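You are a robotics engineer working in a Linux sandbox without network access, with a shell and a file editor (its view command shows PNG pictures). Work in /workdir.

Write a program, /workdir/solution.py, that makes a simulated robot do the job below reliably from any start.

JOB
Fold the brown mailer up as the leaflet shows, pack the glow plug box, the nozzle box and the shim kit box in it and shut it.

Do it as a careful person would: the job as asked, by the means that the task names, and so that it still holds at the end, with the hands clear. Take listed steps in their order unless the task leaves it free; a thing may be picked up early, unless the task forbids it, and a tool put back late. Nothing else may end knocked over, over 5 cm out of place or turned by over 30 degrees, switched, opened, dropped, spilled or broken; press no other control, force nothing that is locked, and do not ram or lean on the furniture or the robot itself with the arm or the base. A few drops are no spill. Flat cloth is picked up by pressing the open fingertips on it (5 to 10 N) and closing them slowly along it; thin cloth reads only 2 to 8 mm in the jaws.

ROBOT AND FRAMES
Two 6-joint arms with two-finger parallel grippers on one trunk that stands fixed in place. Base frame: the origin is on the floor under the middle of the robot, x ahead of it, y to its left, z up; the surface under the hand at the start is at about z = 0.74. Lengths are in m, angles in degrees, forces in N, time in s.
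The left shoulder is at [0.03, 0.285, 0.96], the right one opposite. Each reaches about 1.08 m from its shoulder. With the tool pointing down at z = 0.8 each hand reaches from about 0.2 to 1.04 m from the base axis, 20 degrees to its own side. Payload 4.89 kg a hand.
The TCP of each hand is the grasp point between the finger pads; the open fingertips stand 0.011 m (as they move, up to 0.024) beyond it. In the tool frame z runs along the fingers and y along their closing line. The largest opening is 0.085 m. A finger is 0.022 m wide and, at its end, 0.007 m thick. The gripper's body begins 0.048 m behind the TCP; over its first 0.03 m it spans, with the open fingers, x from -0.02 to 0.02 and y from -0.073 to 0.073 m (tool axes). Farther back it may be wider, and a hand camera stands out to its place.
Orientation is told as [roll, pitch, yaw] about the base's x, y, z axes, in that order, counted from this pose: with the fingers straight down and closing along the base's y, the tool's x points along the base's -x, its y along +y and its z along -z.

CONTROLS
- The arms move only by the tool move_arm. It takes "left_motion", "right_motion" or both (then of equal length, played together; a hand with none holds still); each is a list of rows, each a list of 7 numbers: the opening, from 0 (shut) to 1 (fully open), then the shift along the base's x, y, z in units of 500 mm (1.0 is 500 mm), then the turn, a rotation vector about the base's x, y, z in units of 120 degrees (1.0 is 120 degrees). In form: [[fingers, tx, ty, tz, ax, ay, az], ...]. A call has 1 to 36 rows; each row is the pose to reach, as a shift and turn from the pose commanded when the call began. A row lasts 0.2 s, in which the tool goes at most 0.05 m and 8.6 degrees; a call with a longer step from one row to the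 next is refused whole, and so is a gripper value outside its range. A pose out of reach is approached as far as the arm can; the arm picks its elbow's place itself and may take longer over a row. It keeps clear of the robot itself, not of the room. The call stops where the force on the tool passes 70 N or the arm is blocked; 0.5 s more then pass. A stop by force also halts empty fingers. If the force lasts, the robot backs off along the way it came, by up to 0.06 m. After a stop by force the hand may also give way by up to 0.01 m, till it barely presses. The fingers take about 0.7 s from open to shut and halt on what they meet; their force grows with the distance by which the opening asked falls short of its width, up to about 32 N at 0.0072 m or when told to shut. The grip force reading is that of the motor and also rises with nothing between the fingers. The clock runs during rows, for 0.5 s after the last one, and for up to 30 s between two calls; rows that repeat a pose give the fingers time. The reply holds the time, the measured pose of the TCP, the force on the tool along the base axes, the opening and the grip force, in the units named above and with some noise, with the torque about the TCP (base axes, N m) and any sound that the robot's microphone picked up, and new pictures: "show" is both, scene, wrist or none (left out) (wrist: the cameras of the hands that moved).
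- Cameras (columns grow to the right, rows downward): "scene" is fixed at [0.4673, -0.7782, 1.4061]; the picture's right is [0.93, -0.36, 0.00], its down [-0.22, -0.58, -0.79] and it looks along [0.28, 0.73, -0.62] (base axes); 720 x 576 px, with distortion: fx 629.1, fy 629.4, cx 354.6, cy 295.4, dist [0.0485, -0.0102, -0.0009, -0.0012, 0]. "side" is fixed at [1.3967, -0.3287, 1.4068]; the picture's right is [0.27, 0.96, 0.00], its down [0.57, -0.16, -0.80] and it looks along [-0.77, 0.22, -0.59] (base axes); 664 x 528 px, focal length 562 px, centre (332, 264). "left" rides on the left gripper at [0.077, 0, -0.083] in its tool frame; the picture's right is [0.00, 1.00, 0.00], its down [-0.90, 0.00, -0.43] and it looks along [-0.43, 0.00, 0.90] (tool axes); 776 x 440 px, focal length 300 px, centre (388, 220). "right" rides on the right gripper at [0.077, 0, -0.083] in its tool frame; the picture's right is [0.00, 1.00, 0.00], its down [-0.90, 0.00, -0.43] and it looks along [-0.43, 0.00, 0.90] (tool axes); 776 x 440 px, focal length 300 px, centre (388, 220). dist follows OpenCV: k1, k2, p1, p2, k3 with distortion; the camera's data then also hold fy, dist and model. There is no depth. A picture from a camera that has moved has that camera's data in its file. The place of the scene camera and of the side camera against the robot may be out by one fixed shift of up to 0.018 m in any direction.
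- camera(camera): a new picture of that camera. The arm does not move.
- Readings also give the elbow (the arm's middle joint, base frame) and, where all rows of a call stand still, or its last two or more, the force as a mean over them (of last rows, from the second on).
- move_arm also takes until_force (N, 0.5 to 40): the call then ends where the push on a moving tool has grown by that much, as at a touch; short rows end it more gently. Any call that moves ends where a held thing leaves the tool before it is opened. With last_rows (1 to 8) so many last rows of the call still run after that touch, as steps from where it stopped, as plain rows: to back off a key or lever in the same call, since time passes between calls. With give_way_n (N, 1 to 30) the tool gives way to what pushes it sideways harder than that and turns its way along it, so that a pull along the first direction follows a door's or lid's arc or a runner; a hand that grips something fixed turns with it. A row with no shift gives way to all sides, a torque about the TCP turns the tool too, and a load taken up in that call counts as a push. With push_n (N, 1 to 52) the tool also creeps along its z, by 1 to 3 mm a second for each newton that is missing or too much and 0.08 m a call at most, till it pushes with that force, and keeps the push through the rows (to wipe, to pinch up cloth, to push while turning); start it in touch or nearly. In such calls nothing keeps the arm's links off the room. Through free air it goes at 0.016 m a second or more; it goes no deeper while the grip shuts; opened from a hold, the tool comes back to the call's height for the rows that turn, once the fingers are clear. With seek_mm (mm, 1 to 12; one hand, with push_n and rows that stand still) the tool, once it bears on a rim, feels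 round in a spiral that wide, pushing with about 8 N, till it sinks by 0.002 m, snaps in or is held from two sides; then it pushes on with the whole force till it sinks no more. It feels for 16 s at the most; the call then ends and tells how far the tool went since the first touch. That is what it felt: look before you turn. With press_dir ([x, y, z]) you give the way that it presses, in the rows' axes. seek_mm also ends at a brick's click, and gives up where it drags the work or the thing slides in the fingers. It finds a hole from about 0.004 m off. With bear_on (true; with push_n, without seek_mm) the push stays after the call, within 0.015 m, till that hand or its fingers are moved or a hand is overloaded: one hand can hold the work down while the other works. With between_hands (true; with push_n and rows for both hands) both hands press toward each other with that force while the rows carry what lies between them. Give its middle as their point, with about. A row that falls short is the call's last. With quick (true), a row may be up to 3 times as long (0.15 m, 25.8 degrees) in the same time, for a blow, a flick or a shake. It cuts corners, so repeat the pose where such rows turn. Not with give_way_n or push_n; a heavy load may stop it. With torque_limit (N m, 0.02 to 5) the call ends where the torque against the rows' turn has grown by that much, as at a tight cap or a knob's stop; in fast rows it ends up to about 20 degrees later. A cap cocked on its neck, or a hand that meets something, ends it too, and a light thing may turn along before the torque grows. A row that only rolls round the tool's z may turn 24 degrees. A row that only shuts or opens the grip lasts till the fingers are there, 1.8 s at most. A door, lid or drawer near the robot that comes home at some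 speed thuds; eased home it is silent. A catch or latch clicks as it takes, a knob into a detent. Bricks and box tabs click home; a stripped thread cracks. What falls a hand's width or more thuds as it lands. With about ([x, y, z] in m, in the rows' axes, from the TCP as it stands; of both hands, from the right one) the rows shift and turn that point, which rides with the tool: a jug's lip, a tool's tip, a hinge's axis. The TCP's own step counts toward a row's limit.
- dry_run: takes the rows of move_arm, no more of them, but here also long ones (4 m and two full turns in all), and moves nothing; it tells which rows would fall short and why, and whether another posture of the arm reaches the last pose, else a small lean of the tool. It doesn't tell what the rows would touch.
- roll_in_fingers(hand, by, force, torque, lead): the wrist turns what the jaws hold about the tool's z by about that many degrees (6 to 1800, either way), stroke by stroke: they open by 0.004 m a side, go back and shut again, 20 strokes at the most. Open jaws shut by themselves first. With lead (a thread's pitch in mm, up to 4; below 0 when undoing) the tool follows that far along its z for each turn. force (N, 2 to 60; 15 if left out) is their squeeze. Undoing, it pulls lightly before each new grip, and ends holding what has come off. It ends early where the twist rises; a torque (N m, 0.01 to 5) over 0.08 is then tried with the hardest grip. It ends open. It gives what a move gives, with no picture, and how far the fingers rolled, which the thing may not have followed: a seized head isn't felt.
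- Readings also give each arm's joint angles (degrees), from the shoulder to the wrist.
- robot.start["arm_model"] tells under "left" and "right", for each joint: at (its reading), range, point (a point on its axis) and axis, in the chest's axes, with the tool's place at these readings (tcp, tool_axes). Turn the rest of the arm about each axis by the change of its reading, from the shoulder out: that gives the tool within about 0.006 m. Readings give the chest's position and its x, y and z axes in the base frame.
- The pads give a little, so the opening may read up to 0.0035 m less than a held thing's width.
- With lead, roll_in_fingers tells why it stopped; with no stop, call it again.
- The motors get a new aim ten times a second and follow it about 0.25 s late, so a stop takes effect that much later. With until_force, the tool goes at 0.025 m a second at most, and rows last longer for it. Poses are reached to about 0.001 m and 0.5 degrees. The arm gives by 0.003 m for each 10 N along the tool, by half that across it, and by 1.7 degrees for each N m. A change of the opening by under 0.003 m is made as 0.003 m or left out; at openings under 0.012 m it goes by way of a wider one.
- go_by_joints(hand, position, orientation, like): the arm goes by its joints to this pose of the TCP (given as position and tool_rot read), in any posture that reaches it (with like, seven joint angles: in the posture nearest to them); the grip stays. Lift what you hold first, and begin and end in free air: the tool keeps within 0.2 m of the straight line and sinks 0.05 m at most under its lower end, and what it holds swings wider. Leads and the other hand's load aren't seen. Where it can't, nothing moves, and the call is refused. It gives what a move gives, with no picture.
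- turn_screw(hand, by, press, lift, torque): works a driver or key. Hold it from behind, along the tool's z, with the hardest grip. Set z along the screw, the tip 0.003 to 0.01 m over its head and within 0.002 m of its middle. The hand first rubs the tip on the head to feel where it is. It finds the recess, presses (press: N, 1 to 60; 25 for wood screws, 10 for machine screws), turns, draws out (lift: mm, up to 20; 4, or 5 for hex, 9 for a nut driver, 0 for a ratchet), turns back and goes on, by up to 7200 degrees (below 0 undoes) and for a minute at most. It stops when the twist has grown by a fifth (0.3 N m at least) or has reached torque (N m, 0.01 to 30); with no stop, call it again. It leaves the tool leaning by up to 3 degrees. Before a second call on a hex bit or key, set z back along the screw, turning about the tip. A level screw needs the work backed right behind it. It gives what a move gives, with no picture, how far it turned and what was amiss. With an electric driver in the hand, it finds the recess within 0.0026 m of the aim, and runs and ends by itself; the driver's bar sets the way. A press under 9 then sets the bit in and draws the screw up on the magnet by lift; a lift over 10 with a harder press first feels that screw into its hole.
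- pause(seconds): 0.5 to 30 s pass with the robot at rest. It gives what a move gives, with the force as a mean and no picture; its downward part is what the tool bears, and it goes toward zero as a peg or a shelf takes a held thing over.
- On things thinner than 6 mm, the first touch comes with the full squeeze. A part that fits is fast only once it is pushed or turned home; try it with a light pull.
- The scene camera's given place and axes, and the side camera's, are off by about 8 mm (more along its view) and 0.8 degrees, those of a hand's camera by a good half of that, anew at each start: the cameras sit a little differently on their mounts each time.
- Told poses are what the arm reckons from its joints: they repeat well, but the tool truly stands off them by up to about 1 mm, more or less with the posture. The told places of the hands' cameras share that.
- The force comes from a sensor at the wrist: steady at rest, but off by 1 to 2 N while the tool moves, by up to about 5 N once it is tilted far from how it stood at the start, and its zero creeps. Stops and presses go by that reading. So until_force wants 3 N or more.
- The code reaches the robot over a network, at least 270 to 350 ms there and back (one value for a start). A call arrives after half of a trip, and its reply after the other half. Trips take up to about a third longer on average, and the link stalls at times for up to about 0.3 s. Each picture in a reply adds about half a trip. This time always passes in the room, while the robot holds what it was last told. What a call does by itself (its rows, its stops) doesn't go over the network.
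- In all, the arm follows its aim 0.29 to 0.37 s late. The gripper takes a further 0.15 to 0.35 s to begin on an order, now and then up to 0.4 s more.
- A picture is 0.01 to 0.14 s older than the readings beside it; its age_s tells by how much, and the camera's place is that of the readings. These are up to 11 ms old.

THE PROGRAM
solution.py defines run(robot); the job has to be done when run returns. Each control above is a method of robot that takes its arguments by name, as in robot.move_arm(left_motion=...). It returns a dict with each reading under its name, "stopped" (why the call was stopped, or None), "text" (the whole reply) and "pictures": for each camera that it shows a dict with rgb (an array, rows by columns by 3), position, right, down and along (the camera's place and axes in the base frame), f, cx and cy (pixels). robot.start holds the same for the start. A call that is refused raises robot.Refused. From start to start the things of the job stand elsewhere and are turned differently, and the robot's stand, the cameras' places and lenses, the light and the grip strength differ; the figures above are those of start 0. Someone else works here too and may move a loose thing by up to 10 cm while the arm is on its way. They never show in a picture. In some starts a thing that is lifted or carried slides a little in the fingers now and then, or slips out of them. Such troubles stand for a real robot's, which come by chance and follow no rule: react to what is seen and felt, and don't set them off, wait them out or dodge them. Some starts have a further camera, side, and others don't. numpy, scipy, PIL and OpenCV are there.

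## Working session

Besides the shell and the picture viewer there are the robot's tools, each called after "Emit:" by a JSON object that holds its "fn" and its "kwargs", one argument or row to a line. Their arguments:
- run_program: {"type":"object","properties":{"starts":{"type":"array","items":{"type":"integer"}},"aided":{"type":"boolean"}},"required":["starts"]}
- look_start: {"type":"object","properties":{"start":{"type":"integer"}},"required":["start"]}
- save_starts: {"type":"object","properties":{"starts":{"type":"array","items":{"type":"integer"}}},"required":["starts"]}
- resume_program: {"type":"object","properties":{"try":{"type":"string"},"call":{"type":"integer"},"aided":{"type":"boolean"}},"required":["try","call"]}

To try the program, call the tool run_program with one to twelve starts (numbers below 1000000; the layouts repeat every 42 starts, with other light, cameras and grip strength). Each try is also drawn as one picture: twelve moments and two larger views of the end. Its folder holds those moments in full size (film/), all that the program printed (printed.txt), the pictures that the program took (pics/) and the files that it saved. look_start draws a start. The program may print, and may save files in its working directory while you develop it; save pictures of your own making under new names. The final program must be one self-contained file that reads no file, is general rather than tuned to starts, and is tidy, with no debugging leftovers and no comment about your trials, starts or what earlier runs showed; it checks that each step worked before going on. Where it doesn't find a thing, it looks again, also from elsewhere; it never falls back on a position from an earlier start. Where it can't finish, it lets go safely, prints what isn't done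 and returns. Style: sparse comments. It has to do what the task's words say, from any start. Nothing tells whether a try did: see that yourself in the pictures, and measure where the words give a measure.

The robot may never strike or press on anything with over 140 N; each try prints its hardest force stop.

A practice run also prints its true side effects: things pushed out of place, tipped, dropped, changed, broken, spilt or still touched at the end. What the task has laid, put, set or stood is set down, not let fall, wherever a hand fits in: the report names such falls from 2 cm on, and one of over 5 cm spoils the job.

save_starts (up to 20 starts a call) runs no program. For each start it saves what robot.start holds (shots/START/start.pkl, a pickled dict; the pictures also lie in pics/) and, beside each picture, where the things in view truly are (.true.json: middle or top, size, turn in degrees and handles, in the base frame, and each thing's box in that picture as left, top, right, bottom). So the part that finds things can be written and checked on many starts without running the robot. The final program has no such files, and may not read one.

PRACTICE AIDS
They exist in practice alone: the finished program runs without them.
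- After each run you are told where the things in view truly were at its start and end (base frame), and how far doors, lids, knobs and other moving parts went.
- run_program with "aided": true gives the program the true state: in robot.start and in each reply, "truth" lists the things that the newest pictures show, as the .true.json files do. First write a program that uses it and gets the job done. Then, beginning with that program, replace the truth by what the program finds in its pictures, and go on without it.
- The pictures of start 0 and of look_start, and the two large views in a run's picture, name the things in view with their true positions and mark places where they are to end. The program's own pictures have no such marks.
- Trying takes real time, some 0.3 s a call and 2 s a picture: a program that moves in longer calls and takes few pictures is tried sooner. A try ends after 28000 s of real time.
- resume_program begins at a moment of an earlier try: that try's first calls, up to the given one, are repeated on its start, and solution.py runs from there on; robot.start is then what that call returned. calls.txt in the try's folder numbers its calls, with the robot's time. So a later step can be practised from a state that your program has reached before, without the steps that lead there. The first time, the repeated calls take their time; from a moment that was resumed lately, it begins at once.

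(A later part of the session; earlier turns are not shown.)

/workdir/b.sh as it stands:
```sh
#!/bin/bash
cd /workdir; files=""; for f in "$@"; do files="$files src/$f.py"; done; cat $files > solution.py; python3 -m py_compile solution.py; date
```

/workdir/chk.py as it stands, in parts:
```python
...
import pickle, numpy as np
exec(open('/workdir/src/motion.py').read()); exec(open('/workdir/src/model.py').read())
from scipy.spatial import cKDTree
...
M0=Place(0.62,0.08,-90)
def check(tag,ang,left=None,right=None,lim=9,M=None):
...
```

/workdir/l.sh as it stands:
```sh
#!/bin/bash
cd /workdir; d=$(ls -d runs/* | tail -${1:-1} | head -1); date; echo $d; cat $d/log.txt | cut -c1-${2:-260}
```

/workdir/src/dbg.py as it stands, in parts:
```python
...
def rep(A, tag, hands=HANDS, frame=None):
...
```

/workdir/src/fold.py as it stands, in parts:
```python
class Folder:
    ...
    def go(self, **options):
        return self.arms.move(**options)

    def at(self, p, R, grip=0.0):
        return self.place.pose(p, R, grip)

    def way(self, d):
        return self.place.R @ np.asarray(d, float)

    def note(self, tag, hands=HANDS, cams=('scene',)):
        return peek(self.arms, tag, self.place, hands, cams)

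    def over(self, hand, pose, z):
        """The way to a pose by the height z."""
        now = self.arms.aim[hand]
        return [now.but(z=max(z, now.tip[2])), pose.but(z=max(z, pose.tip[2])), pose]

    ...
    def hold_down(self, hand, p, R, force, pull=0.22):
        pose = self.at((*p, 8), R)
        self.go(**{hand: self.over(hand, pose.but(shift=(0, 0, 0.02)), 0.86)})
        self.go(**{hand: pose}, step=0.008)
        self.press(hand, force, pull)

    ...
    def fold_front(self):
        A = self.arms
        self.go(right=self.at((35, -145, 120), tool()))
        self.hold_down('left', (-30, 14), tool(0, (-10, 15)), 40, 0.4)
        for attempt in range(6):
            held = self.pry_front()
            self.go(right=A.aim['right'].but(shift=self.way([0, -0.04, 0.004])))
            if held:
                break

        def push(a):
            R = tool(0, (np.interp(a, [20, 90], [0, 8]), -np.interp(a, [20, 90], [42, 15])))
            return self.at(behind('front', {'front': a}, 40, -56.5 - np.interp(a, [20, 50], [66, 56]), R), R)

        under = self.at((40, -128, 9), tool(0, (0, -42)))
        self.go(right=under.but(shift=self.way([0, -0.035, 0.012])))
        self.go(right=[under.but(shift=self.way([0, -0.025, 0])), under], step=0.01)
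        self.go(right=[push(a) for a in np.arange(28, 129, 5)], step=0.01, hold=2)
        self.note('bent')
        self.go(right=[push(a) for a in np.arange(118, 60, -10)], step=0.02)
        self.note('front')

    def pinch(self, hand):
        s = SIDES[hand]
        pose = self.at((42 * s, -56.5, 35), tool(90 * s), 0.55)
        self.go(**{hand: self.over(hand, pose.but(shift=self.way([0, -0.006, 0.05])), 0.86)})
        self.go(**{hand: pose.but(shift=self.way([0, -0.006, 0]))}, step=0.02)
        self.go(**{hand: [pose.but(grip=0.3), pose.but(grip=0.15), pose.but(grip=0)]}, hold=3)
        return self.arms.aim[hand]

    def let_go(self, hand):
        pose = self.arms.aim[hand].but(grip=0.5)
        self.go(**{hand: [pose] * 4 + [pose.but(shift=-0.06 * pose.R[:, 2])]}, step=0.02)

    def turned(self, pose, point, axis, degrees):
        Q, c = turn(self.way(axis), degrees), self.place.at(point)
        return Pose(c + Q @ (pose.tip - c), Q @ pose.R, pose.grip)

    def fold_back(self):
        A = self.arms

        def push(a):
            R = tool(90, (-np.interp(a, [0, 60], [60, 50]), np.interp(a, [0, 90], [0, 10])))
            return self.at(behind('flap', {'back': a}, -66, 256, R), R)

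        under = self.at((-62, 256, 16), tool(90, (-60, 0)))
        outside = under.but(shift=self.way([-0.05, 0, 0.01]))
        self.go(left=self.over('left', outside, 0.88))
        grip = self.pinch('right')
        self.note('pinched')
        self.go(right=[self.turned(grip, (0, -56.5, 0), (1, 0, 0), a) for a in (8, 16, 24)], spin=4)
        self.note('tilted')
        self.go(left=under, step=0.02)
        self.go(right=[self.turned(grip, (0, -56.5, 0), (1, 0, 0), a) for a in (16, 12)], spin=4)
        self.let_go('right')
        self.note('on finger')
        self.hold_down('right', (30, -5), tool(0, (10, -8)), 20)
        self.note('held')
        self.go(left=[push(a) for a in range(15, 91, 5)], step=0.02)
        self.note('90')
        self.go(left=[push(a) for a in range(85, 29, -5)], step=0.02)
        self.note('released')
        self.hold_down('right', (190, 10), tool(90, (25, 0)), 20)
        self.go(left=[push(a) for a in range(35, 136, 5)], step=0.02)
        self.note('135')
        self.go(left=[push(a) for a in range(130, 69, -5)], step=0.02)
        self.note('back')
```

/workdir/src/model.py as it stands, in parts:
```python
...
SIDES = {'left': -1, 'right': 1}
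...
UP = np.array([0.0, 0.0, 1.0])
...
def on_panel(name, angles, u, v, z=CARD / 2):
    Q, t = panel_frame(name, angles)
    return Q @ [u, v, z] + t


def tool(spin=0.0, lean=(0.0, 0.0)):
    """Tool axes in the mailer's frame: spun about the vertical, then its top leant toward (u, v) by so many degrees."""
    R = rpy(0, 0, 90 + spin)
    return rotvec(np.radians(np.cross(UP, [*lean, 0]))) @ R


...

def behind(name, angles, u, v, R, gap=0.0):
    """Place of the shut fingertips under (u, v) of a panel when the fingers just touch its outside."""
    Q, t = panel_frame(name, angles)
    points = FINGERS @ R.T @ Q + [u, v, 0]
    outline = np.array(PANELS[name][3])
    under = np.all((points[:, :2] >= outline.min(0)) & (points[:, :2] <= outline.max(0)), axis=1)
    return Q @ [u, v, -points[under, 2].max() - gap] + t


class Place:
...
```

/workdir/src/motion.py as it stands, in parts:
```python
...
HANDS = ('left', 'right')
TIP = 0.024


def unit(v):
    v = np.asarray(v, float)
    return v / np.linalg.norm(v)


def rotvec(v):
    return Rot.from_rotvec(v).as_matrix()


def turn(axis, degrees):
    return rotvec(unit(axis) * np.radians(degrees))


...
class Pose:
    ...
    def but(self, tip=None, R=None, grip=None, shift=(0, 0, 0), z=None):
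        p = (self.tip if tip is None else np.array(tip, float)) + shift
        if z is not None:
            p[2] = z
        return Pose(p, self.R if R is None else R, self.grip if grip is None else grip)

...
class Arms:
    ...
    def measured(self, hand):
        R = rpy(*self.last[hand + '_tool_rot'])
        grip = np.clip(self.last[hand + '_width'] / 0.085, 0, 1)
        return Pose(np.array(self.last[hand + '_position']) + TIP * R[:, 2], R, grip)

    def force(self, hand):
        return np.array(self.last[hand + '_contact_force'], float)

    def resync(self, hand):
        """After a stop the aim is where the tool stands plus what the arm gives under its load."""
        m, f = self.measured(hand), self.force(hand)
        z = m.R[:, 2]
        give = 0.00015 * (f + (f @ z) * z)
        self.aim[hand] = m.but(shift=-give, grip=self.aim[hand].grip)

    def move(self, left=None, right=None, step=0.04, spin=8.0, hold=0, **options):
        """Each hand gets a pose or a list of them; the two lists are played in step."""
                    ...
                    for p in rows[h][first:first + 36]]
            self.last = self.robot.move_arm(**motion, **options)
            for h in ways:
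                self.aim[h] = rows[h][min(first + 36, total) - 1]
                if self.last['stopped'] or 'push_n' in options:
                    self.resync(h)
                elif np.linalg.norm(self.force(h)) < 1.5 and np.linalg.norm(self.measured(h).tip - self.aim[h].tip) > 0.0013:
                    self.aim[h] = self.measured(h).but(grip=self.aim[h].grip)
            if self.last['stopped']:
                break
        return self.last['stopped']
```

```bash
cd /workdir
python3 - <<'E'
s=open('src/fold.py').read()
s=s.replace("self.hold_down('left', (-30, 14), tool(0, (-10, 15)), 40, 0.4)","self.hold_down('left', (-25, 28), tool(0, (-12, 15)), 40, 0.4)")
a=s.index("        def push(a):\n            R = tool(0, (np.interp"); b=s.index("    def pinch")
s=s[:a]+'''        def push(a):
            R = tool(0, (np.interp(a, [20, 90], [0, 12]), -np.interp(a, [20, 90, 135], [42, 15, 10])))
            return self.at(behind('front', {'front': a}, 45, -56.5 - np.interp(a, [20, 50, 100, 135], [66, 56, 56, 60]), R), R)

        under = self.at((45, -128, 9), tool(0, (0, -42)))
        self.go(right=under.but(shift=self.way([0, -0.035, 0.012])))
        self.go(right=[under.but(shift=self.way([0, -0.025, 0])), under], step=0.01)
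        self.go(right=[push(a) for a in np.arange(28, 134, 5)], step=0.01)
        self.crease('right', push, 150)
        self.go(right=[push(a) for a in np.arange(140, 60, -10)], step=0.02)
        self.note('front')

    def crease(self, hand, push, angle):
        """Presses on till the fingers truly stand at the angle, though the arm gives."""
        goal = push(angle).tip
        along = unit(push(angle + 1).tip - goal)
        pose = push(angle)
        for _ in range(5):
            self.go(**{hand: pose}, step=0.004, hold=2)
            rep(self.arms, 'crease', [hand], frame=self.place)
            short = (goal - self.arms.measured(hand).tip) @ along
            if short < 0.001 or np.linalg.norm(self.arms.force(hand)) > 42:
                break
            pose = pose.but(shift=min(1.3 * short, 0.005) * along)
        self.note('creased')

'''+s[b:]
s=s.replace("for a in (8, 16, 24)], spin=4)","for a in (15, 30, 45)], spin=5)").replace("for a in (16, 12)], spin=4)","for a in (30, 20, 12)], spin=4)")
a=s.index("        self.hold_down('right', (30, -5)")
s=s[:a]+'''        self.hold_down('right', (30, -12), tool(0, (10, -15)), 25)
        self.note('held')
        self.go(left=[push(a) for a in range(15, 106, 5)], step=0.02)
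        self.note('105')
        self.go(left=[push(a) for a in range(100, 34, -5)], step=0.02)
        self.note('released')
'''
open('src/fold.py','w').write(s)
E
cat > t2.py <<'E'
from chk import *
M=M0
H=M.pose((-25,28,2.8),tool(0,(-12,15)),0)
for a in (90,135,152):
    R = tool(0, (np.interp(a, [20, 90], [0, 12]), -np.interp(a, [20, 90, 135], [42, 15, 10])))
    check('f%d'%a,{'front':a},H,M.pose(behind('front', {'front': a}, 45, -56.5 - np.interp(a, [20, 50, 100, 135], [66, 56, 56, 60]), R), R))
check('tilt',{'front':45},None,M.pose((42,-56.5-25,25),tool(90,(0,-45)),0.03))
H=M.pose((30,-12,2.8),tool(0,(10,-15)),0)
for a in (90,105):
    R=tool(90,(-50,10)); ang={'front':88,'back':a,'lid':3}
    check('a%d'%a,ang,M.pose(behind('flap',ang,-66,256,R),R),H)
H=M.pose((200,20,2.8),tool(90,(25,0)),0)
for sp in (0,180):
 for a in (45,70,90,110,135,152):
    ang={'front':88 if a<140 else 70,'back':a}
    side=np.interp(a,[90,140],[55,20]); back=np.interp(a,[45,90,135,150],[50,20,12,8])
    R=turn((1,0,0),-back)@tool(sp,(-side,0))
    check('sp%d c%d'%(sp,a),ang,M.pose(behind('back',ang,-60,56.5+58,R),R),H)
E
python3 t2.py
```

```text
f90 |L el86 w76 r9 pad/floor:-1 |R el109 w87 r31 pad/front:-0 |arms cam/link:55
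f135 |L el86 w76 r9 pad/floor:-1 |R el100 w84 r28 pad/front:-0 |arms cam/link:39
f152 |L el86 w76 r9 pad/floor:-1 |R el98 w84 r27 pad/front:-0 |arms cam/link:37
tilt |R el113 w119 r-56 pad/front:-1 link/front:3
a90 |L el88 w42 r76 pad/flap:5 backing/flap:-0 |R el99 w89 r30 pad/floor:-1 link/front:6 |arms pad/conn:120
a105 |L el98 w42 r75 pad/flap:2 backing/flap:-0 |R el99 w89 r30 pad/floor:-1 link/front:6 conn/lid:1 |arms pad/cyl:100
sp0 c45 |L el58 w39 r-5 pad/back:-0 pad/lid:2 pad/left back ear:4 pad/left wing:2 link/back:1 link/lid:-0 link/left back ear:-1 link/left wing:-1 base/left wing:1 cyl/left wing:4 |R el106 w65 r-84 pad/right inner:-1 |arms pad/pad:261
sp0 c70 |L el76 w38 r-8 pad/back:-0 pad/lid:4 pad/left back ear:7 pad/left wing:4 link/back:3 link/lid:-0 link/left back ear:-1 link/left wing:-1 base/left wing:6 cyl/left wing:3 |R el106 w65 r-84 pad/right inner:-1 |arms pad/pad:259
sp0 c90 |L el89 w37 r-9 pad/back:-0 pad/lid:5 pad/left back ear:9 pad/left wing:6 link/back:5 link/lid:4 link/left back ear:-0 link/left wing:-1 cyl/left wing:9 |R el106 w65 r-84 pad/right inner:-1 |arms pad/pad:256
sp0 c110 |L el92 w50 r-3 pad/back:-0 pad/lid:7 cam/left wing:2 |R el106 w65 r-84 pad/right inner:-1 |arms pad/pad:253
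sp0 c135 |L el95 w66 r4 pad/back:-0 pad/lid:5 |R el106 w65 r-84 pad/right inner:-1 |arms link/conn:234
sp0 c152 |L el100 w69 r5 pad/back:-0 pad/lid:4 |R el106 w65 r-84 pad/right inner:-1 |arms link/conn:227
sp180 c45 |L el58 w39 r-185 LIMj6 pad/back:-0 pad/lid:2 pad/left back ear:4 pad/left wing:2 link/back:1 link/lid:-0 link/left back ear:-1 link/left wing:-1 base/left wing:1 cyl/left wing:4 cam/table:-13 |R el106 w65 r-84 pad/right inner:-1 |arms pad/pad:261
sp180 c70 |L el76 w38 r-188 LIMj6 pad/back:-0 pad/lid:4 pad/left back ear:7 pad/left wing:4 link/back:3 link/lid:-0 link/left back ear:-1 link/left wing:-1 base/left wing:6 cyl/left wing:3 conn/left wing:-1 |R el106 w65 r-84 pad/right inner:-1 |arms pad/pad:259
sp180 c90 |L el89 w37 r-189 LIMj6 pad/back:-0 pad/lid:5 pad/left back ear:9 pad/left wing:6 link/back:5 link/lid:4 link/left back ear:-0 link/left wing:-1 cyl/left wing:9 conn/left wing:-1 |R el106 w65 r-84 pad/right inner:-1 |arms pad/pad:256
sp180 c110 |L el92 w50 r-183 LIMj6 pad/back:-0 pad/lid:7 conn/left wing:7 |R el106 w65 r-84 pad/right inner:-1 |arms pad/pad:253
sp180 c135 |L el95 w66 r-176 LIMj6 pad/back:-0 pad/lid:5 |R el106 w65 r-84 pad/right inner:-1 |arms link/conn:234
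sp180 c152 |L el100 w69 r-175 LIMj6 pad/back:-0 pad/lid:4 |R el106 w65 r-84 pad/right inner:-1 |arms link/conn:227
```

```bash
cd /workdir; python3 - <<'E'
s=open('src/fold.py').read()
s=s.replace("range(15, 106, 5)], step=0.02)\n        self.note('105')","range(15, 96, 5)], step=0.02)\n        self.note('95')").replace("range(100, 34, -5)","range(90, 34, -5)")
s+='''        self.hold_down('right', (150, 15), tool(90, (42, 0)), 30)

        def press(a, r=58):
            R = tool(90, (-np.interp(r, [58, 200], [22, 45]), np.interp(a, [120, 150], [15, 5])))
            return self.at(behind('back' if r < 70 else 'lid' if r < 175 else 'flap', {'back': a}, -np.interp(r, [58, 200], [35, 62]), 56.5 + r, R), R)

        self.go(left=[push(a) for a in range(40, 121, 5)], step=0.02)
        self.go(left=[press(122, r) for r in (200, 165, 130, 95, 58)], step=0.015)
        self.note('slid')
        self.go(left=[press(a) for a in (127, 133)], step=0.01)
        self.crease('left', press, 150)
        self.go(left=[press(a) for a in (140, 130, 122)], step=0.01)
        self.go(left=[press(122, r) for r in (95, 130, 165, 200)], step=0.02)
        self.go(left=[push(a) for a in range(120, 64, -5)], step=0.02)
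        self.note('back')
'''
open('src/fold.py','w').write(s)
E
cat > t2.py <<'E'
from chk import *
M=M0
H=M.pose((175,15,2.8),tool(90,(35,0)),0)
for a,r in ((122,200),(122,165),(122,130),(122,95),(122,58),(135,58),(150,58)):
    ang={'front':88 if a<140 else 70,'back':a}
    R = tool(90, (-np.interp(r, [58, 200], [22, 45]), np.interp(a, [120, 150], [15, 5])))
    check('c%d %d'%(a,r),ang,M.pose(behind('back' if r < 70 else 'lid' if r < 175 else 'flap', {'back': a}, -np.interp(r, [58, 200], [35, 62]), 56.5 + r, R), R),H)
for u,l in ((150,42),(165,35),(185,30)):
  for a in (90,110,130,150):
    check('H%d %d'%(u,a),{'front':88,'back':a},None,M.pose((u,15,2.8),tool(90,(l,0)),0))
E
python3 t2.py
```

```text
c122 200 |L el103 w47 r77 pad/flap:-0 backing/flap:0 |R el107 w55 r-85 pad/right outer:2 pad/right top:-1 pad/right inner:-1 backing/right inner:1 |arms pad/conn:253
c122 165 |L el100 w52 r82 pad/lid:-0 backing/lid:0 |R el107 w55 r-85 pad/right outer:2 pad/right top:-1 pad/right inner:-1 backing/right inner:1 |arms pad/conn:240
c122 130 |L el97 w56 r86 pad/lid:-0 backing/lid:0 |R el107 w55 r-85 pad/right outer:2 pad/right top:-1 pad/right inner:-1 backing/right inner:1 |arms pad/conn:231
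c122 95 |L el93 w61 r90 pad/lid:-0 backing/lid:0 |R el107 w55 r-85 pad/right outer:2 pad/right top:-1 pad/right inner:-1 backing/right inner:1 |arms pad/pad:214
c122 58 |L el89 w67 r94 pad/back:-0 pad/lid:8 backing/back:0 |R el107 w55 r-85 pad/right outer:2 pad/right top:-1 pad/right inner:-1 backing/right inner:1 |arms cam/conn:187
c135 58 |L el95 w67 r95 pad/back:-0 |R el107 w55 r-85 pad/right outer:2 pad/right top:-1 pad/right inner:-1 backing/right inner:1 |arms cam/conn:183
c150 58 |L el102 w68 r96 pad/back:-0 |R el107 w55 r-85 pad/right outer:2 pad/right top:-1 pad/right inner:-1 backing/right inner:1 |arms cam/conn:180
H150 90 |R el107 w48 r-85 pad/right outer:-1 pad/right top:4 backing/right outer:0
H150 110 |R el107 w48 r-85 pad/right outer:-1 pad/right top:4 backing/right outer:0
H150 130 |R el107 w48 r-85 pad/right outer:-1 pad/right top:4 backing/right outer:0
H150 150 |R el107 w48 r-85 pad/right back ear:2 pad/right outer:-1 pad/right top:4 backing/right outer:0
H165 90 |R el107 w55 r-84 pad/right outer:-1 pad/right top:-1 pad/right inner:-1 backing/right top:1
H165 110 |R el107 w55 r-84 pad/right outer:-1 pad/right top:-1 pad/right inner:-1 backing/right top:1
H165 130 |R el107 w55 r-84 pad/right outer:-1 pad/right top:-1 pad/right inner:-1 backing/right top:1
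H165 150 |R el107 w55 r-84 pad/right outer:-1 pad/right top:-1 pad/right inner:-1 backing/right top:1
H185 90 |R el107 w60 r-85 pad/right outer:7 pad/right top:3 pad/right inner:-1
H185 110 |R el107 w60 r-85 pad/right outer:7 pad/right top:3 pad/right inner:-1
H185 130 |R el107 w60 r-85 pad/right outer:7 pad/right top:3 pad/right inner:-1
H185 150 |R el107 w60 r-85 pad/right outer:7 pad/right top:3 pad/right inner:-1
```

```bash
cd /workdir; sed -i "s/(150, 15), tool(90, (42, 0)), 30)/(172, 20), tool(90, (28, 0)), 30)/" src/fold.py; ./b.sh motion model dbg fold e8
```

```text
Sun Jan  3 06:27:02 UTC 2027
```

Emit:
{"fn": "run_program", "kwargs": {
  "starts": [2],
  "aided": true
}}

```text
start 2: the program ran to its end; ended at 114 s after 50 calls; force stops 0; side effects: pk mailer right roll is still touched; picture: runs/020_start2/film.png
truly, at the start (base frame, m): brown mailer middle [0.675, -0.012, 0.741], turned -89.0 degrees; glow plug box middle [0.867, 0.306, 0.748], turned -140.0 degrees; brown mailer inside top [0.679, -0.012, 0.743], turned -89.0 degrees; nozzle box middle [0.775, -0.348, 0.748], turned -82.0 degrees; shim kit box middle [0.614, -0.314, 0.748], turned 80.0 degrees; brown mailer left front ear middle [0.581, 0.106, 0.741], turned to -0.0 degrees (shut 90.0, open 0.0); brown mailer left inner wall middle [0.67, 0.202, 0.741], turned to 0.0 degrees (shut 90.0, open 0.0); brown mailer left wall top middle [0.671, 0.163, 0.741], turned to 0.0 degrees (shut 90.0, open 0.0); brown mailer left outer wall middle [0.672, 0.123, 0.741], turned to -0.0 degrees (shut 90.0, open 0.0); brown mailer right inner wall middle [0.68, -0.226, 0.741], turned to 0.0 degrees (shut 90.0, open 0.0); brown mailer right wall top middle [0.679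, -0.187, 0.741], turned to 0.0 degrees (shut 90.0, open 0.0); brown mailer front wall middle [0.582, -0.014, 0.741], turned to -0.0 degrees (shut 90.0, open 0.0); brown mailer right outer wall middle [0.678, -0.147, 0.741], turned to -0.0 degrees (shut 90.0, open 0.0); brown mailer left back ear middle [0.764, 0.11, 0.741], turned to 0.0 degrees (shut 90.0, open 0.0); brown mailer right front ear middle [0.586, -0.134, 0.741], turned to -0.0 degrees (shut 90.0, open 0.0); brown mailer right back ear middle [0.769, -0.13, 0.741], turned to 0.0 degrees (shut 90.0, open 0.0)
truly, at the end (base frame, m): brown mailer middle [0.674, -0.017, 0.742], turned -91.0 degrees; glow plug box middle [0.867, 0.306, 0.748], turned -140.0 degrees; brown mailer inside top [0.678, -0.017, 0.743], turned -91.0 degrees; nozzle box middle [0.775, -0.348, 0.748], turned -82.0 degrees; shim kit box middle [0.614, -0.314, 0.748], turned 80.0 degrees; brown mailer right wall top middle [0.669, -0.192, 0.741], turned to -0.1 degrees (shut 90.0, open 0.0); brown mailer right inner wall middle [0.668, -0.231, 0.741], turned to 0.1 degrees (shut 90.0, open 0.0); brown mailer right outer wall middle [0.67, -0.152, 0.741], turned to -0.0 degrees (shut 90.0, open 0.0); brown mailer right back ear middle [0.762, -0.14, 0.742], turned to 0.2 degrees (shut 90.0, open 0.0); brown mailer right front ear middle [0.602, -0.135, 0.775], turned to -11.0 degrees (shut 90.0, open 0.0); brown mailer right lid wing middle [0.855, -0.136, 0.742], turned to 0.2 degrees (shut 90.0, open 0.0); brown mailer back wall middle [0.767, -0.02, 0.742], turned to 0.0 degrees (shut 90.0, open 0.0); brown mailer left lid wing middle [0.86, 0.092, 0.742], turned to 0.0 degrees (shut 90.0, open 0.0); brown mailer front wall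 middle [0.61, -0.016, 0.777], turned to 78.0 degrees (shut 90.0, open 0.0); brown mailer left back ear middle [0.768, 0.101, 0.742], turned to 0.0 degrees (shut 90.0, open 0.0); brown mailer lid middle [0.858, -0.022, 0.742], turned to -0.0 degrees (shut 90.0, open 0.0)
truly, parts that move: brown mailer left front ear turns from 90 (shut) to 0 (open) degrees: -0 at the start, -37.2 to -0 on the way, -11 at the end; brown mailer left inner wall turns from 90 (shut) to 0 (open) degrees: 0 at the start, 0 to 0 on the way, 0 at the end; brown mailer left wall top turns from 90 (shut) to 0 (open) degrees: 0 at the start, 0 to 0 on the way, -0 at the end; brown mailer left outer wall turns from 90 (shut) to 0 (open) degrees: -0 at the start, -0 to -0 on the way, 0 at the end; brown mailer right inner wall turns from 90 (shut) to 0 (open) degrees: 0 at the start, 0 to 0.1 on the way, 0.1 at the end; brown mailer right wall top turns from 90 (shut) to 0 (open) degrees: 0 at the start, -0.1 to 0 on the way, -0.1 at the end; brown mailer front wall turns from 90 (shut) to 0 (open) degrees: -0 at the start, -0 to 149.6 on the way, 78 at the end; brown mailer right outer wall turns from 90 (shut) to 0 (open) degrees: -0 at the start, -0 to 0.3 on the way, -0 at the end
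```

```bash
cd /workdir; ./l.sh 1 150
```

```text
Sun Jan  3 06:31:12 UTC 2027
runs/020_start2
preload t=16 L[-25.   26.9   4.1] F[-3.2  7.4 39.3] w0.0 R[  35.1 -140.8    0.4] F[  0.5 -13.6   4.3] w0.0
pried t=22 L[-24.9  27.    4.1] F[-3.2  7.7 39.1] w0.0 R[  35.2 -119.1   52.5] F[  1.9 -11.2   5.8] w0.0
crease t=36 R[45.5 -9.9 38.2] F[ 1.1 -9.   6. ] w0.0
crease t=37 R[45.2 -8.4 36. ] F[ 1.5 -9.6  6.5] w0.0
creased t=37 L[-24.9  26.9   4.1] F[-3.3  7.2 39.3] w0.0 R[45.2 -8.4 36. ] F[ 1.5 -9.6  6.5] w0.0
     || F=150 Lfe=-37 Rfe=-37 | M [0.675, -0.012, 0.741] -89 t0
front t=40 L[-24.8  26.9   4.1] F[-3.1  6.9 39.9] w0.0 R[ 45.8 -87.2  50. ] F[-0.5  0.7  0.5] w0.0
     || F=84 Lfe=-16 Rfe=-16 | M [0.675, -0.012, 0.741] -89 t0
x t=40 L[-24.8  26.9   4.1] F[-3.1  6.9 39.9] w0.0 R[ 45.8 -87.2  50. ] F[-0.5  0.7  0.5] w0.0
     || F=84 Lfe=-16 Rfe=-16 | M [0.675, -0.012, 0.741] -89 t0
pinched t=55 L[-113.1  249.9   17.4] F[ 0.4  1.  -1.1] w0.0 R[ 43.  -56.1  35.4] F[ 0.4 -0.5 -0.1] w2.9
     || F=90 Lfe=-16 Rfe=-16 | M [0.676, -0.013, 0.742] -89 t0
tilted t=58 L[-113.1  249.9   17.5] F[ 0.7  1.1 -1.1] w0.0 R[ 42.9 -81.3  25.9] F[-0.4 -0.8  3.3] w2.9
     || F=45 Lfe=-6 Rfe=-5 | M [0.675, -0.013, 0.742] -89 t0
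on finger t=66 L[-63.6 250.    8.9] F[-0.7  2.2  2. ] w0.0 R[ 42.5 -76.1  93.1] F[-0.6  0.3 -0.4] w42.9
     || F=78 Lfe=-11 Rfe=-11 | M [0.676, -0.017, 0.742] -91 t0
held t=75 L[-63.6 249.9   8.8] F[-0.3  2.7  1.9] w0.0 R[ 30.6 -11.6   5.4] F[-0.   4.1 23.8] w0.0
     || F=78 Lfe=-11 Rfe=-11 | M [0.676, -0.017, 0.741] -91 t0
95 t=80 L[-66.6  46.4 192.4] F[ 0.3  1.7 -1.1] w0.0 R[ 30.6 -11.7   5.4] F[-0.   3.7 23.7] w0.0
     || F=78 Lfe=-11 Rfe=-11 | M [0.675, -0.017, 0.741] -91 t0
released t=84 L[-67.1 228.3  86.1] F[ 0.5  1.  -1. ] w0.0 R[ 30.6 -11.7   5.4] F[ 0.2  3.  24.4] w0.0
     || F=78 Lfe=-11 Rfe=-11 | M [0.675, -0.017, 0.741] -91 t0
slid t=101 L[-36.7  26.7  45.2] F[-0.2  0.1 -0.8] w0.0 R[171.6  20.1   7.4] F[-3.5  1.9 29.4] w0.0
     || F=78 Lfe=-11 Rfe=-11 | M [0.674, -0.017, 0.742] -91 t0
crease t=105 L[-35.2  10.5  36.9] F[-0.2  0.4  0.2] w0.0
creased t=105 L[-35.2  10.5  36.9] F[-0.2  0.4  0.2] w0.0 R[171.7  20.1   7.4] F[-3.1  1.9 29.4] w0.0
     || F=78 Lfe=-11 Rfe=-11 | M [0.674, -0.017, 0.742] -91 t0
back t=113 L[-65.2 158.4 174.5] F[ 0.   1.  -0.9] w0.0 R[171.7  20.1   7.4] F[-2.8  2.  29.7] w0.0
     || F=78 Rfe=-11 | M [0.674, -0.017, 0.742] -91 t0
```

```bash
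cd /workdir
python3 - <<'E'
s=open('src/fold.py').read()
a=s.index("        self.go(right=[self.turned(grip, (0, -56.5, 0), (1, 0, 0), a) for a in (15"); b=s.index("        self.let_go('right')")
s=s[:a]+'''        self.go(right=self.turned(grip, (253, 0, 0), (0, 1, 0), 10), step=0.008)
        self.note('rolled')
        self.go(left=under, step=0.015)
        self.go(right=grip, step=0.008)
'''+s[b:]
s=s.replace("self.crease('right', push, 150)","self.crease('right', push, 155)").replace("self.crease('left', press, 150)","self.crease('left', press, 155)")
s=s.replace("under = self.at((-62, 256, 16), tool(90, (-60, 0)))","under = self.at((-68, 256, 12), tool(90, (-62, 0)))")
s=s.replace("        self.go(right=[push(a) for a in np.arange(28, 134, 5)], step=0.01)\n","        self.go(right=[push(a) for a in np.arange(28, 144, 5)], step=0.01)\n")
s=s.replace("for a in (127, 133)]","for a in (127, 133, 139, 145)]")
open('src/fold.py','w').write(s)
E
./b.sh motion model dbg fold e8
```

```text
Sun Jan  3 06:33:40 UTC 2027
```

Emit:
{"fn": "run_program", "kwargs": {
  "starts": [2],
  "aided": true
}}

```text
start 2: the program ran to its end; ended at 114 s after 51 calls; force stops 0; side effects: pk mailer right inner is still touched; picture: runs/021_start2/film.png
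truly, at the start (base frame, m): brown mailer middle [0.675, -0.012, 0.741], turned -89.0 degrees; glow plug box middle [0.867, 0.306, 0.748], turned -140.0 degrees; brown mailer inside top [0.679, -0.012, 0.743], turned -89.0 degrees; nozzle box middle [0.775, -0.348, 0.748], turned -82.0 degrees; shim kit box middle [0.614, -0.314, 0.748], turned 80.0 degrees; brown mailer left front ear middle [0.581, 0.106, 0.741], turned to -0.0 degrees (shut 90.0, open 0.0); brown mailer left inner wall middle [0.67, 0.202, 0.741], turned to 0.0 degrees (shut 90.0, open 0.0); brown mailer left wall top middle [0.671, 0.163, 0.741], turned to 0.0 degrees (shut 90.0, open 0.0); brown mailer left outer wall middle [0.672, 0.123, 0.741], turned to -0.0 degrees (shut 90.0, open 0.0); brown mailer right inner wall middle [0.68, -0.226, 0.741], turned to 0.0 degrees (shut 90.0, open 0.0); brown mailer right wall top middle [0.679, -0.187, 0.741], turned to 0.0 degrees (shut 90.0, open 0.0); brown mailer front wall middle [0.582, -0.014, 0.741], turned to -0.0 degrees (shut 90.0, open 0.0); brown mailer right outer wall middle [0.678, -0.147, 0.741], turned to -0.0 degrees (shut 90.0, open 0.0); brown mailer left back ear middle [0.764, 0.11, 0.741], turned to 0.0 degrees (shut 90.0, open 0.0); brown mailer right front ear middle [0.586, -0.134, 0.741], turned to -0.0 degrees (shut 90.0, open 0.0); brown mailer right back ear middle [0.769, -0.13, 0.741], turned to 0.0 degrees (shut 90.0, open 0.0)
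truly, at the end (base frame, m): brown mailer middle [0.667, -0.014, 0.742], turned -87.0 degrees; glow plug box middle [0.867, 0.306, 0.748], turned -140.0 degrees; brown mailer inside top [0.671, -0.013, 0.743], turned -87.0 degrees; nozzle box middle [0.775, -0.348, 0.748], turned -82.0 degrees; shim kit box middle [0.614, -0.314, 0.748], turned 80.0 degrees; brown mailer right wall top middle [0.676, -0.188, 0.741], turned to -0.6 degrees (shut 90.0, open 0.0); brown mailer right inner wall middle [0.677, -0.227, 0.741], turned to 0.6 degrees (shut 90.0, open 0.0); brown mailer right outer wall middle [0.674, -0.148, 0.742], turned to -0.0 degrees (shut 90.0, open 0.0); brown mailer right back ear middle [0.738, -0.13, 0.776], turned to -12.2 degrees (shut 90.0, open 0.0); brown mailer right front ear middle [0.598, -0.134, 0.774], turned to -27.9 degrees (shut 90.0, open 0.0); brown mailer tuck flap middle [0.742, -0.01, 0.956], turned to 0.6 degrees (shut 90.0, open 0.0); brown mailer left lid wing middle [0.723, 0.102, 0.869], turned to 15.3 degrees (shut 90.0, open 0.0); brown mailer right lid wing middle [0.74, -0.124, 0.868], turned to 1.3 degrees (shut 90.0, open 0.0); brown mailer lid middle [0.735, -0.01, 0.869], turned to 1.4 degrees (shut 90.0, open 0.0); brown mailer back wall middle [0.727, -0.011, 0.778], turned to 84.1 degrees (shut 90.0, open 0.0); brown mailer left back ear middle [0.726, 0.109, 0.776], turned to -12.2 degrees (shut 90.0, open 0.0)
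truly, parts that move: brown mailer left front ear turns from 90 (shut) to 0 (open) degrees: -0 at the start, -60 to -0 on the way, -28.4 at the end; brown mailer left inner wall turns from 90 (shut) to 0 (open) degrees: 0 at the start, 0 to 0 on the way, 0 at the end; brown mailer left wall top turns from 90 (shut) to 0 (open) degrees: 0 at the start, 0 to 0 on the way, -0 at the end; brown mailer left outer wall turns from 90 (shut) to 0 (open) degrees: -0 at the start, -0 to 0.1 on the way, 0.1 at the end; brown mailer right inner wall turns from 90 (shut) to 0 (open) degrees: 0 at the start, 0 to 0.6 on the way, 0.6 at the end; brown mailer right wall top turns from 90 (shut) to 0 (open) degrees: 0 at the start, -0.6 to 0.8 on the way, -0.6 at the end; brown mailer front wall turns from 90 (shut) to 0 (open) degrees: -0 at the start, -0 to 155.8 on the way, 78.8 at the end; brown mailer right outer wall turns from 90 (shut) to 0 (open) degrees: -0 at the start, -0 to 2.3 on the way, -0 at the end
```

```bash
cd /workdir; ./l.sh 1 150
```

```text
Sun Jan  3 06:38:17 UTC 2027
runs/021_start2
preload t=16 L[-24.9  26.9   4.1] F[-2.  10.4 38.8] w0.0 R[  35.3 -140.7    0.4] F[  0.2 -13.3   4.6] w0.0
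pried t=22 L[-24.9  26.9   4.1] F[-1.8 10.3 38.6] w0.0 R[  35.4 -118.7   52.9] F[  1.  -13.1   7. ] w0.0
crease t=36 R[45.  -6.6 34.4] F[ 0.5 -8.7  7. ] w0.0
crease t=37 R[44.9 -3.7 29.9] F[-0.3 -6.7  5.2] w0.0
creased t=37 L[-24.8  26.7   4.1] F[-2.1  9.1 39.1] w0.0 R[44.9 -3.7 29.9] F[-0.3 -6.7  5.2] w0.0
     || F=156 Lfe=-60 Rfe=-60 | M [0.675, -0.012, 0.741] -89 t0
front t=41 L[-24.8  26.6   4.1] F[-2.   8.9 39.7] w0.0 R[ 45.6 -87.3  50.3] F[0.1 0.7 0.5] w0.0
     || F=87 Lfe=-29 Rfe=-29 | M [0.675, -0.012, 0.741] -89 t0
x t=41 L[-24.8  26.6   4.1] F[-2.   8.9 39.7] w0.0 R[ 45.6 -87.3  50.3] F[0.1 0.7 0.5] w0.0
     || F=87 Lfe=-29 Rfe=-29 | M [0.675, -0.012, 0.741] -89 t0
pinched t=55 L[-119.4  250.4   13.5] F[ 0.3  1.6 -1.9] w0.0 R[ 42.8 -56.3  35.2] F[-0.4 -0.3 -0.1] w2.9
     || F=90 Lfe=-29 Rfe=-29 | M [0.675, -0.013, 0.742] -89 t0
rolled t=58 L[-119.4  250.4   13.5] F[ 0.7  2.2 -1.8] w0.0 R[ 51.7 -56.1  70.9] F[-0.2 -0.1 -0.5] w2.9
     || F=86 Lfe=-29 Rfe=-29 Rout=2 Rtop=1 | M [0.676, -0.016, 0.782] -89 t11
on finger t=65 L[-71.5 251.3   8.9] F[-4.7  1.7  8.3] w0.0 R[ 42.4 -56.4  94.8] F[-0.1 -0.3 -0.7] w42.9
     || F=90 B=1 Lfe=-29 Lwing=4 Rfe=-28 Rout=1 Rtop=1 | M [0.674, -0.012, 0.754] -89 t11
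held t=73 L[-71.4 251.2   8.9] F[-4.4  2.7  7.4] w0.0 R[ 30.  -11.3   5.3] F[ 0.7  4.1 23.8] w0.0
     || F=87 B=12 lid=6 Lfe=-28 Lwing=20 Rfe=-28 Rtop=1 | M [0.675, -0.012, 0.741] -89 t0
95 t=78 L[-67.2  46.3 193. ] F[ 1.5  2.8 -0.5] w0.0 R[ 30.  -11.4   5.3] F[ 0.3  3.8 24.2] w0.0
     || F=87 B=91 lid=9 flap=1 Lfe=-28 Lwing=16 Rfe=-28 Rtop=1 Rwing=1 | M [0.675, -0.012, 0.741] -89 t0
released t=82 L[-66.4 228.3  87.5] F[ 1.1  1.  -0.5] w0.0 R[ 30.  -11.4   5.3] F[ 0.7  2.4 24.7] w0.0
     || F=87 B=39 lid=1 flap=1 Lfe=-28 Lwing=16 Rfe=-28 Rtop=1 | M [0.675, -0.012, 0.741] -89 t0
slid t=100 L[-36.1  27.3  46.6] F[-0.6  1.3  1.7] w0.0 R[172.5  19.7   7. ] F[-2.9  1.2 29.4] w0.0
     || F=87 B=128 lid=1 Lwing=16 Rfe=-28 Rtop=-1 Rin=1 Rwing=1 | M [0.673, -0.012, 0.742] -89 t0
crease t=104 L[-35.    7.1  34.6] F[ 0.6 10.4 20.9] w0.0
crease t=105 L[-34.7   5.4  32.2] F[ 1.  12.  20.7] w0.0
creased t=105 L[-34.7   5.4  32.2] F[ 1.  12.  20.7] w0.0 R[172.7  19.5   7.1] F[-0.4  0.4 29.4] w0.0
     || F=79 B=149 lid=-1 Lbe=-29 Lwing=16 Rbe=-29 Rwing=1 | M [0.667, -0.014, 0.741] -87 t0
back t=113 L[-65.5 157.6 173.6] F[ 0.6  0.5 -1.8] w0.0 R[172.7  19.5   7. ] F[-0.3 -0.3 29.9] w0.0
     || B=84 lid=1 flap=1 Lbe=-12 Lwing=15 Rfe=-28 Rbe=-12 Rtop=-1 Rin=1 Rwing=1 | M [0.667, -0.014, 0.742] -87 t0
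```

```bash
cd /workdir
cat > t2.py <<'E'
from chk import *
M=M0
def ear_pose(side,end,a,ang):
    s=SIDES[side]; k=1 if end=='back' else -1
    az=np.radians(np.interp(a,[-40,0,60,160],[65,28,0,-22 if k>0 else -12]))
    R=rotvec([0,0,s*k*az])@tool(0,(45*s,0))
    name='%s %s ear'%(side,end)
    return M.pose(behind(name,{**ang,name:a},s*135,k*(56.5+18),R),R)
for side,other in (('right','left'),('left','right')):
  s=SIDES[side]
  H=M.pose((-42*s,-56.5,35),tool(-90*s),0.03)
  ang={'front':90,'back':86,side+' front ear':-28}
  for end in ('back','front'):
    for a in (-40,0,45,90,125,160):
        name='%s %s ear'%(side,end)
        check(name+str(a),{**ang,name:a},lim=8,**{other:H,side:ear_pose(side,end,a,ang)})
    ang[name]=95
E
python3 t2.py | sed 's/pad\/front:-0 link\/front:3//'
```

```text
right back ear-40 |L el109 w90 r-73  |R el29 w65 r-62 pad/right back ear:-0 |arms link/link:177
right back ear0 |L el109 w90 r-73  |R el77 w49 r-31 pad/right back ear:-0 link/right wing:5 |arms conn/link:177
right back ear45 |L el109 w90 r-73  |R el99 w45 r-4 pad/right back ear:-0 backing/right back ear:1 |arms conn/link:150
right back ear90 |L el109 w90 r-73  |R el107 w47 r20 pad/right back ear:-0 backing/right back ear:0 |arms conn/link:111
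right back ear125 |L el109 w90 r-73  |R el108 w50 r34 pad/right back ear:-0 backing/right back ear:1 |arms conn/link:89
right back ear160 |L el109 w90 r-73  |R el107 w55 r45 pad/right back ear:-0 conn/right wing:1 |arms conn/link:78
right front ear-40 |L el109 w90 r-73  |R el131 w92 r92 pad/right front ear:-0 |arms conn/link:106
right front ear0 |L el109 w90 r-73  |R el130 w56 r47 pad/right front ear:-0 |arms conn/link:131
right front ear45 |L el109 w90 r-73  |R el118 w46 r17 pad/right front ear:-0 backing/right front ear:2 |arms conn/link:133
right front ear90 |L el109 w90 r-73  |R el108 w45 r6 pad/right front ear:-0 backing/right front ear:-0 |arms conn/link:106
right front ear125 |L el109 w90 r-73  |R el105 w45 r3 pad/right front ear:-0 backing/right front ear:1 link/right back ear:7 |arms conn/link:87
right front ear160 |L el109 w90 r-73  |R el103 w45 r-0 pad/right front ear:-0 link/right front ear:6 |arms conn/link:68
left back ear-40 |L el46 w72 r-71 pad/left back ear:-0 |R el91 w90 r-59  |arms link/link:177
left back ear0 |L el81 w55 r-45 pad/left back ear:-0 link/left wing:5 |R el91 w90 r-59  |arms link/conn:177
left back ear45 |L el103 w48 r-24 pad/left back ear:-0 backing/left back ear:1 |R el91 w90 r-59  |arms link/conn:150
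left back ear90 |L el115 w45 r-3 pad/left back ear:-0 backing/left back ear:0 |R el91 w90 r-59  |arms link/conn:111
left back ear125 |L el118 w46 r12 pad/left back ear:-0 backing/left back ear:1 |R el91 w90 r-59  |arms link/conn:89
left back ear160 |L el118 w48 r26 pad/left back ear:-0 conn/left wing:1 |R el91 w90 r-59  |arms link/conn:78
left front ear-40 |L el146 w74 r73 pad/left front ear:-0 |R el91 w90 r-59  |arms link/conn:106
left front ear0 |L el139 w47 r20 pad/left front ear:-0 |R el91 w90 r-59  |arms link/conn:131
left front ear45 |L el124 w45 r-8 pad/left front ear:-0 backing/left front ear:2 |R el91 w90 r-59  |arms link/conn:133
left front ear90 |L el114 w46 r-17 pad/left front ear:-0 backing/left front ear:-0 |R el91 w90 r-59  |arms link/conn:106
left front ear125 |L el112 w47 r-19 pad/left front ear:-0 backing/left front ear:1 link/left back ear:7 |R el91 w90 r-59  |arms link/conn:87
left front ear160 |L el111 w47 r-22 pad/left front ear:-0 link/left front ear:6 |R el91 w90 r-59  |arms link/conn:68
```

```bash
cd /workdir; python3 - <<'E'
s=open('src/fold.py').read()
s=s.replace("-66, 256, R)","-66, 276, R)").replace("(-68, 256, 12)","(-68, 276, 13)")
s=s.replace("cams=('scene',)","cams=('scene', 'side')")
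s+='''
    def fold_ears(self, side):
        s = SIDES[side]
        for end, k in (('back', 1), ('front', -1)):
            name = '%s %s ear' % (side, end)

            def push(a, gap=0.0):
                swing = np.interp(a, [-40, 0, 60, 160], [55, 28, 0, -30 if k > 0 else -5])
                R = turn(UP, s * k * swing) @ tool(0, (45 * s, 0))
                return self.at(behind(name, {'front': 90, 'back': 87, name: a}, s * 135, k * 74.5, R, gap), R)

            start = push(-40)
            self.go(**{side: [start.but(tip=self.place.at((s * 190, k * 90, 60))), start]})
            self.go(**{side: [push(a) for a in range(-30, 161, 10)]}, step=0.01, hold=5)
            self.note(name + ' bent', [side])
            self.go(**{side: [push(a) for a in range(150, 69, -10)]}, step=0.015)
            self.go(**{side: self.arms.aim[side].but(shift=self.way([s * 0.07, 0, 0.04]))})
            self.note(name, [side])

    def raise_side(self, side, grip, pivot):
        s, holder = SIDES[side], OTHER[side]
        inner = side + ' inner'

        def push(a, top=0.0, w=0.0, lean=45.0, r=243):
            R = tool(0, (s * lean, -8))
            tip = behind(inner, {side + ' outer': a, side + ' top': top}, s * r, -12, R)
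            return self.at(tip + s * w / 2 * R[:, 1] * np.sign(R[0, 1]) + shortening(w) * R[:, 2], R, w / 85)

        under = self.at((s * 238, -15, 8), tool(0, (s * 45, -8)))
        outside = under.but(shift=self.way([s * 0.04, 0, 0.006]))
        self.go(**{side: [outside.but(shift=(0, 0, 0.04)), outside]})
        self.go(**{holder: self.turned(grip, (-s * pivot, 0, 0), (0, 1, 0), -s * np.degrees(38 / (253 + pivot)))}, step=0.008)
        self.go(**{side: under}, step=0.01)
        self.note('under')
        self.go(**{holder: grip}, step=0.008)
        self.press(holder, 15)
        self.note('down')
        self.go(**{side: [push(a, 0, 0, np.interp(a, [40, 90], [45, 25])) for a in range(15, 96, 5)]}, step=0.015)
        self.note('outer')
        for tops in ((15, 30, 45), (60, 75, 90)):
            self.go(**{side: [push(90, t, 52 * t / 90, 25 * (1 - t / 90), np.interp(t, [0, 90], [240, 224])) for t in tops]}, step=0.01, hold=2)
            self.note('top%d' % tops[-1])

    def roll_side(self, side):
        s = SIDES[side]
        R = tool(0, (0, -8))

        def straddle(a):
            u, _, z = on_panel(side + ' inner', {side + ' outer': 90, side + ' top': 90, side + ' inner': a}, s * 224, 0, 0)
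            w = 101 - s * u
            return self.at(np.array([u + s * w / 2, -12, z]) + shortening(w) * R[:, 2], R, w / 85)

        for angles in ((5, 10, 20), (30, 40), (50, 60), (70, 80)):
            self.go(**{side: [straddle(a) for a in angles]}, step=0.005, hold=2)
            self.note('inner%d' % angles[-1])
        self.go(**{side: self.at((s * 95, -12, 18), R, 0.22)}, step=0.005, hold=2)
        self.go(**{side: self.at((s * 95, -12, 18), R, 0)}, hold=5)
        self.note('squeezed')
        self.let_go(side)
        self.note('rolled')
'''
open('src/fold.py','w').write(s)
s=open('src/motion.py').read()
s=s.replace("TIP = 0.024\n","OTHER = {'left': 'right', 'right': 'left'}\nTIP = 0.024\n")
s=s.replace("""            if self.last['stopped']:
                break""","""                if np.linalg.norm(self.measured(h).tip - rows[h][min(first + 36, total) - 1].tip) > 0.003 and np.linalg.norm(self.force(h)) < 4:  # DBG
                    rep(self, '   OFF %s' % ((self.measured(h).tip - rows[h][min(first + 36, total) - 1].tip) * 1000), [h])  # DBG
            if self.last['stopped']:
                break""")
open('src/motion.py','w').write(s)
s=open('src/model.py').read()
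s=s.replace("def behind","""def shortening(width):
    \"\"\"How far the fingertips draw back as the jaws open to this width.\"\"\"
    return np.interp(width, [26, 51, 68, 85], [0, 3.2, 6.3, 11.5])


def behind""")
open('src/model.py','w').write(s)
E
cat > src/e10.py <<'E'


def resumed(robot, grips=(0, 0)):
    A = Arms(robot)
    for h, g in zip(HANDS, grips):
        A.aim[h].grip = g
        if np.linalg.norm(A.force(h)) > 4:
            A.resync(h)
    return A


def run(robot):
    F = Folder(resumed(robot), Place(0.667, -0.014, -87))
    A = F.arms
    A.move(right=F.over('right', F.at((220, 40, 120), tool(0, (45, 0))), 0.86), left=F.at((-200, 150, 180), tool(0, (-30, 0))))
    A.move(left=F.at((-200, -60, 150), tool(-90)))
    grip = F.pinch('left')
    F.press('left', 15)
    F.note('pinched')
    F.fold_ears('right')
    F.raise_side('right', grip, 253)
    F.roll_side('right')
E
./b.sh motion model dbg fold e10; tail -3 runs/021_start2/calls.txt
```

```text
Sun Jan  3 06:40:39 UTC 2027
49 110.1 s move_arm
50 113.4 s move_arm
51 113.7 s camera
```

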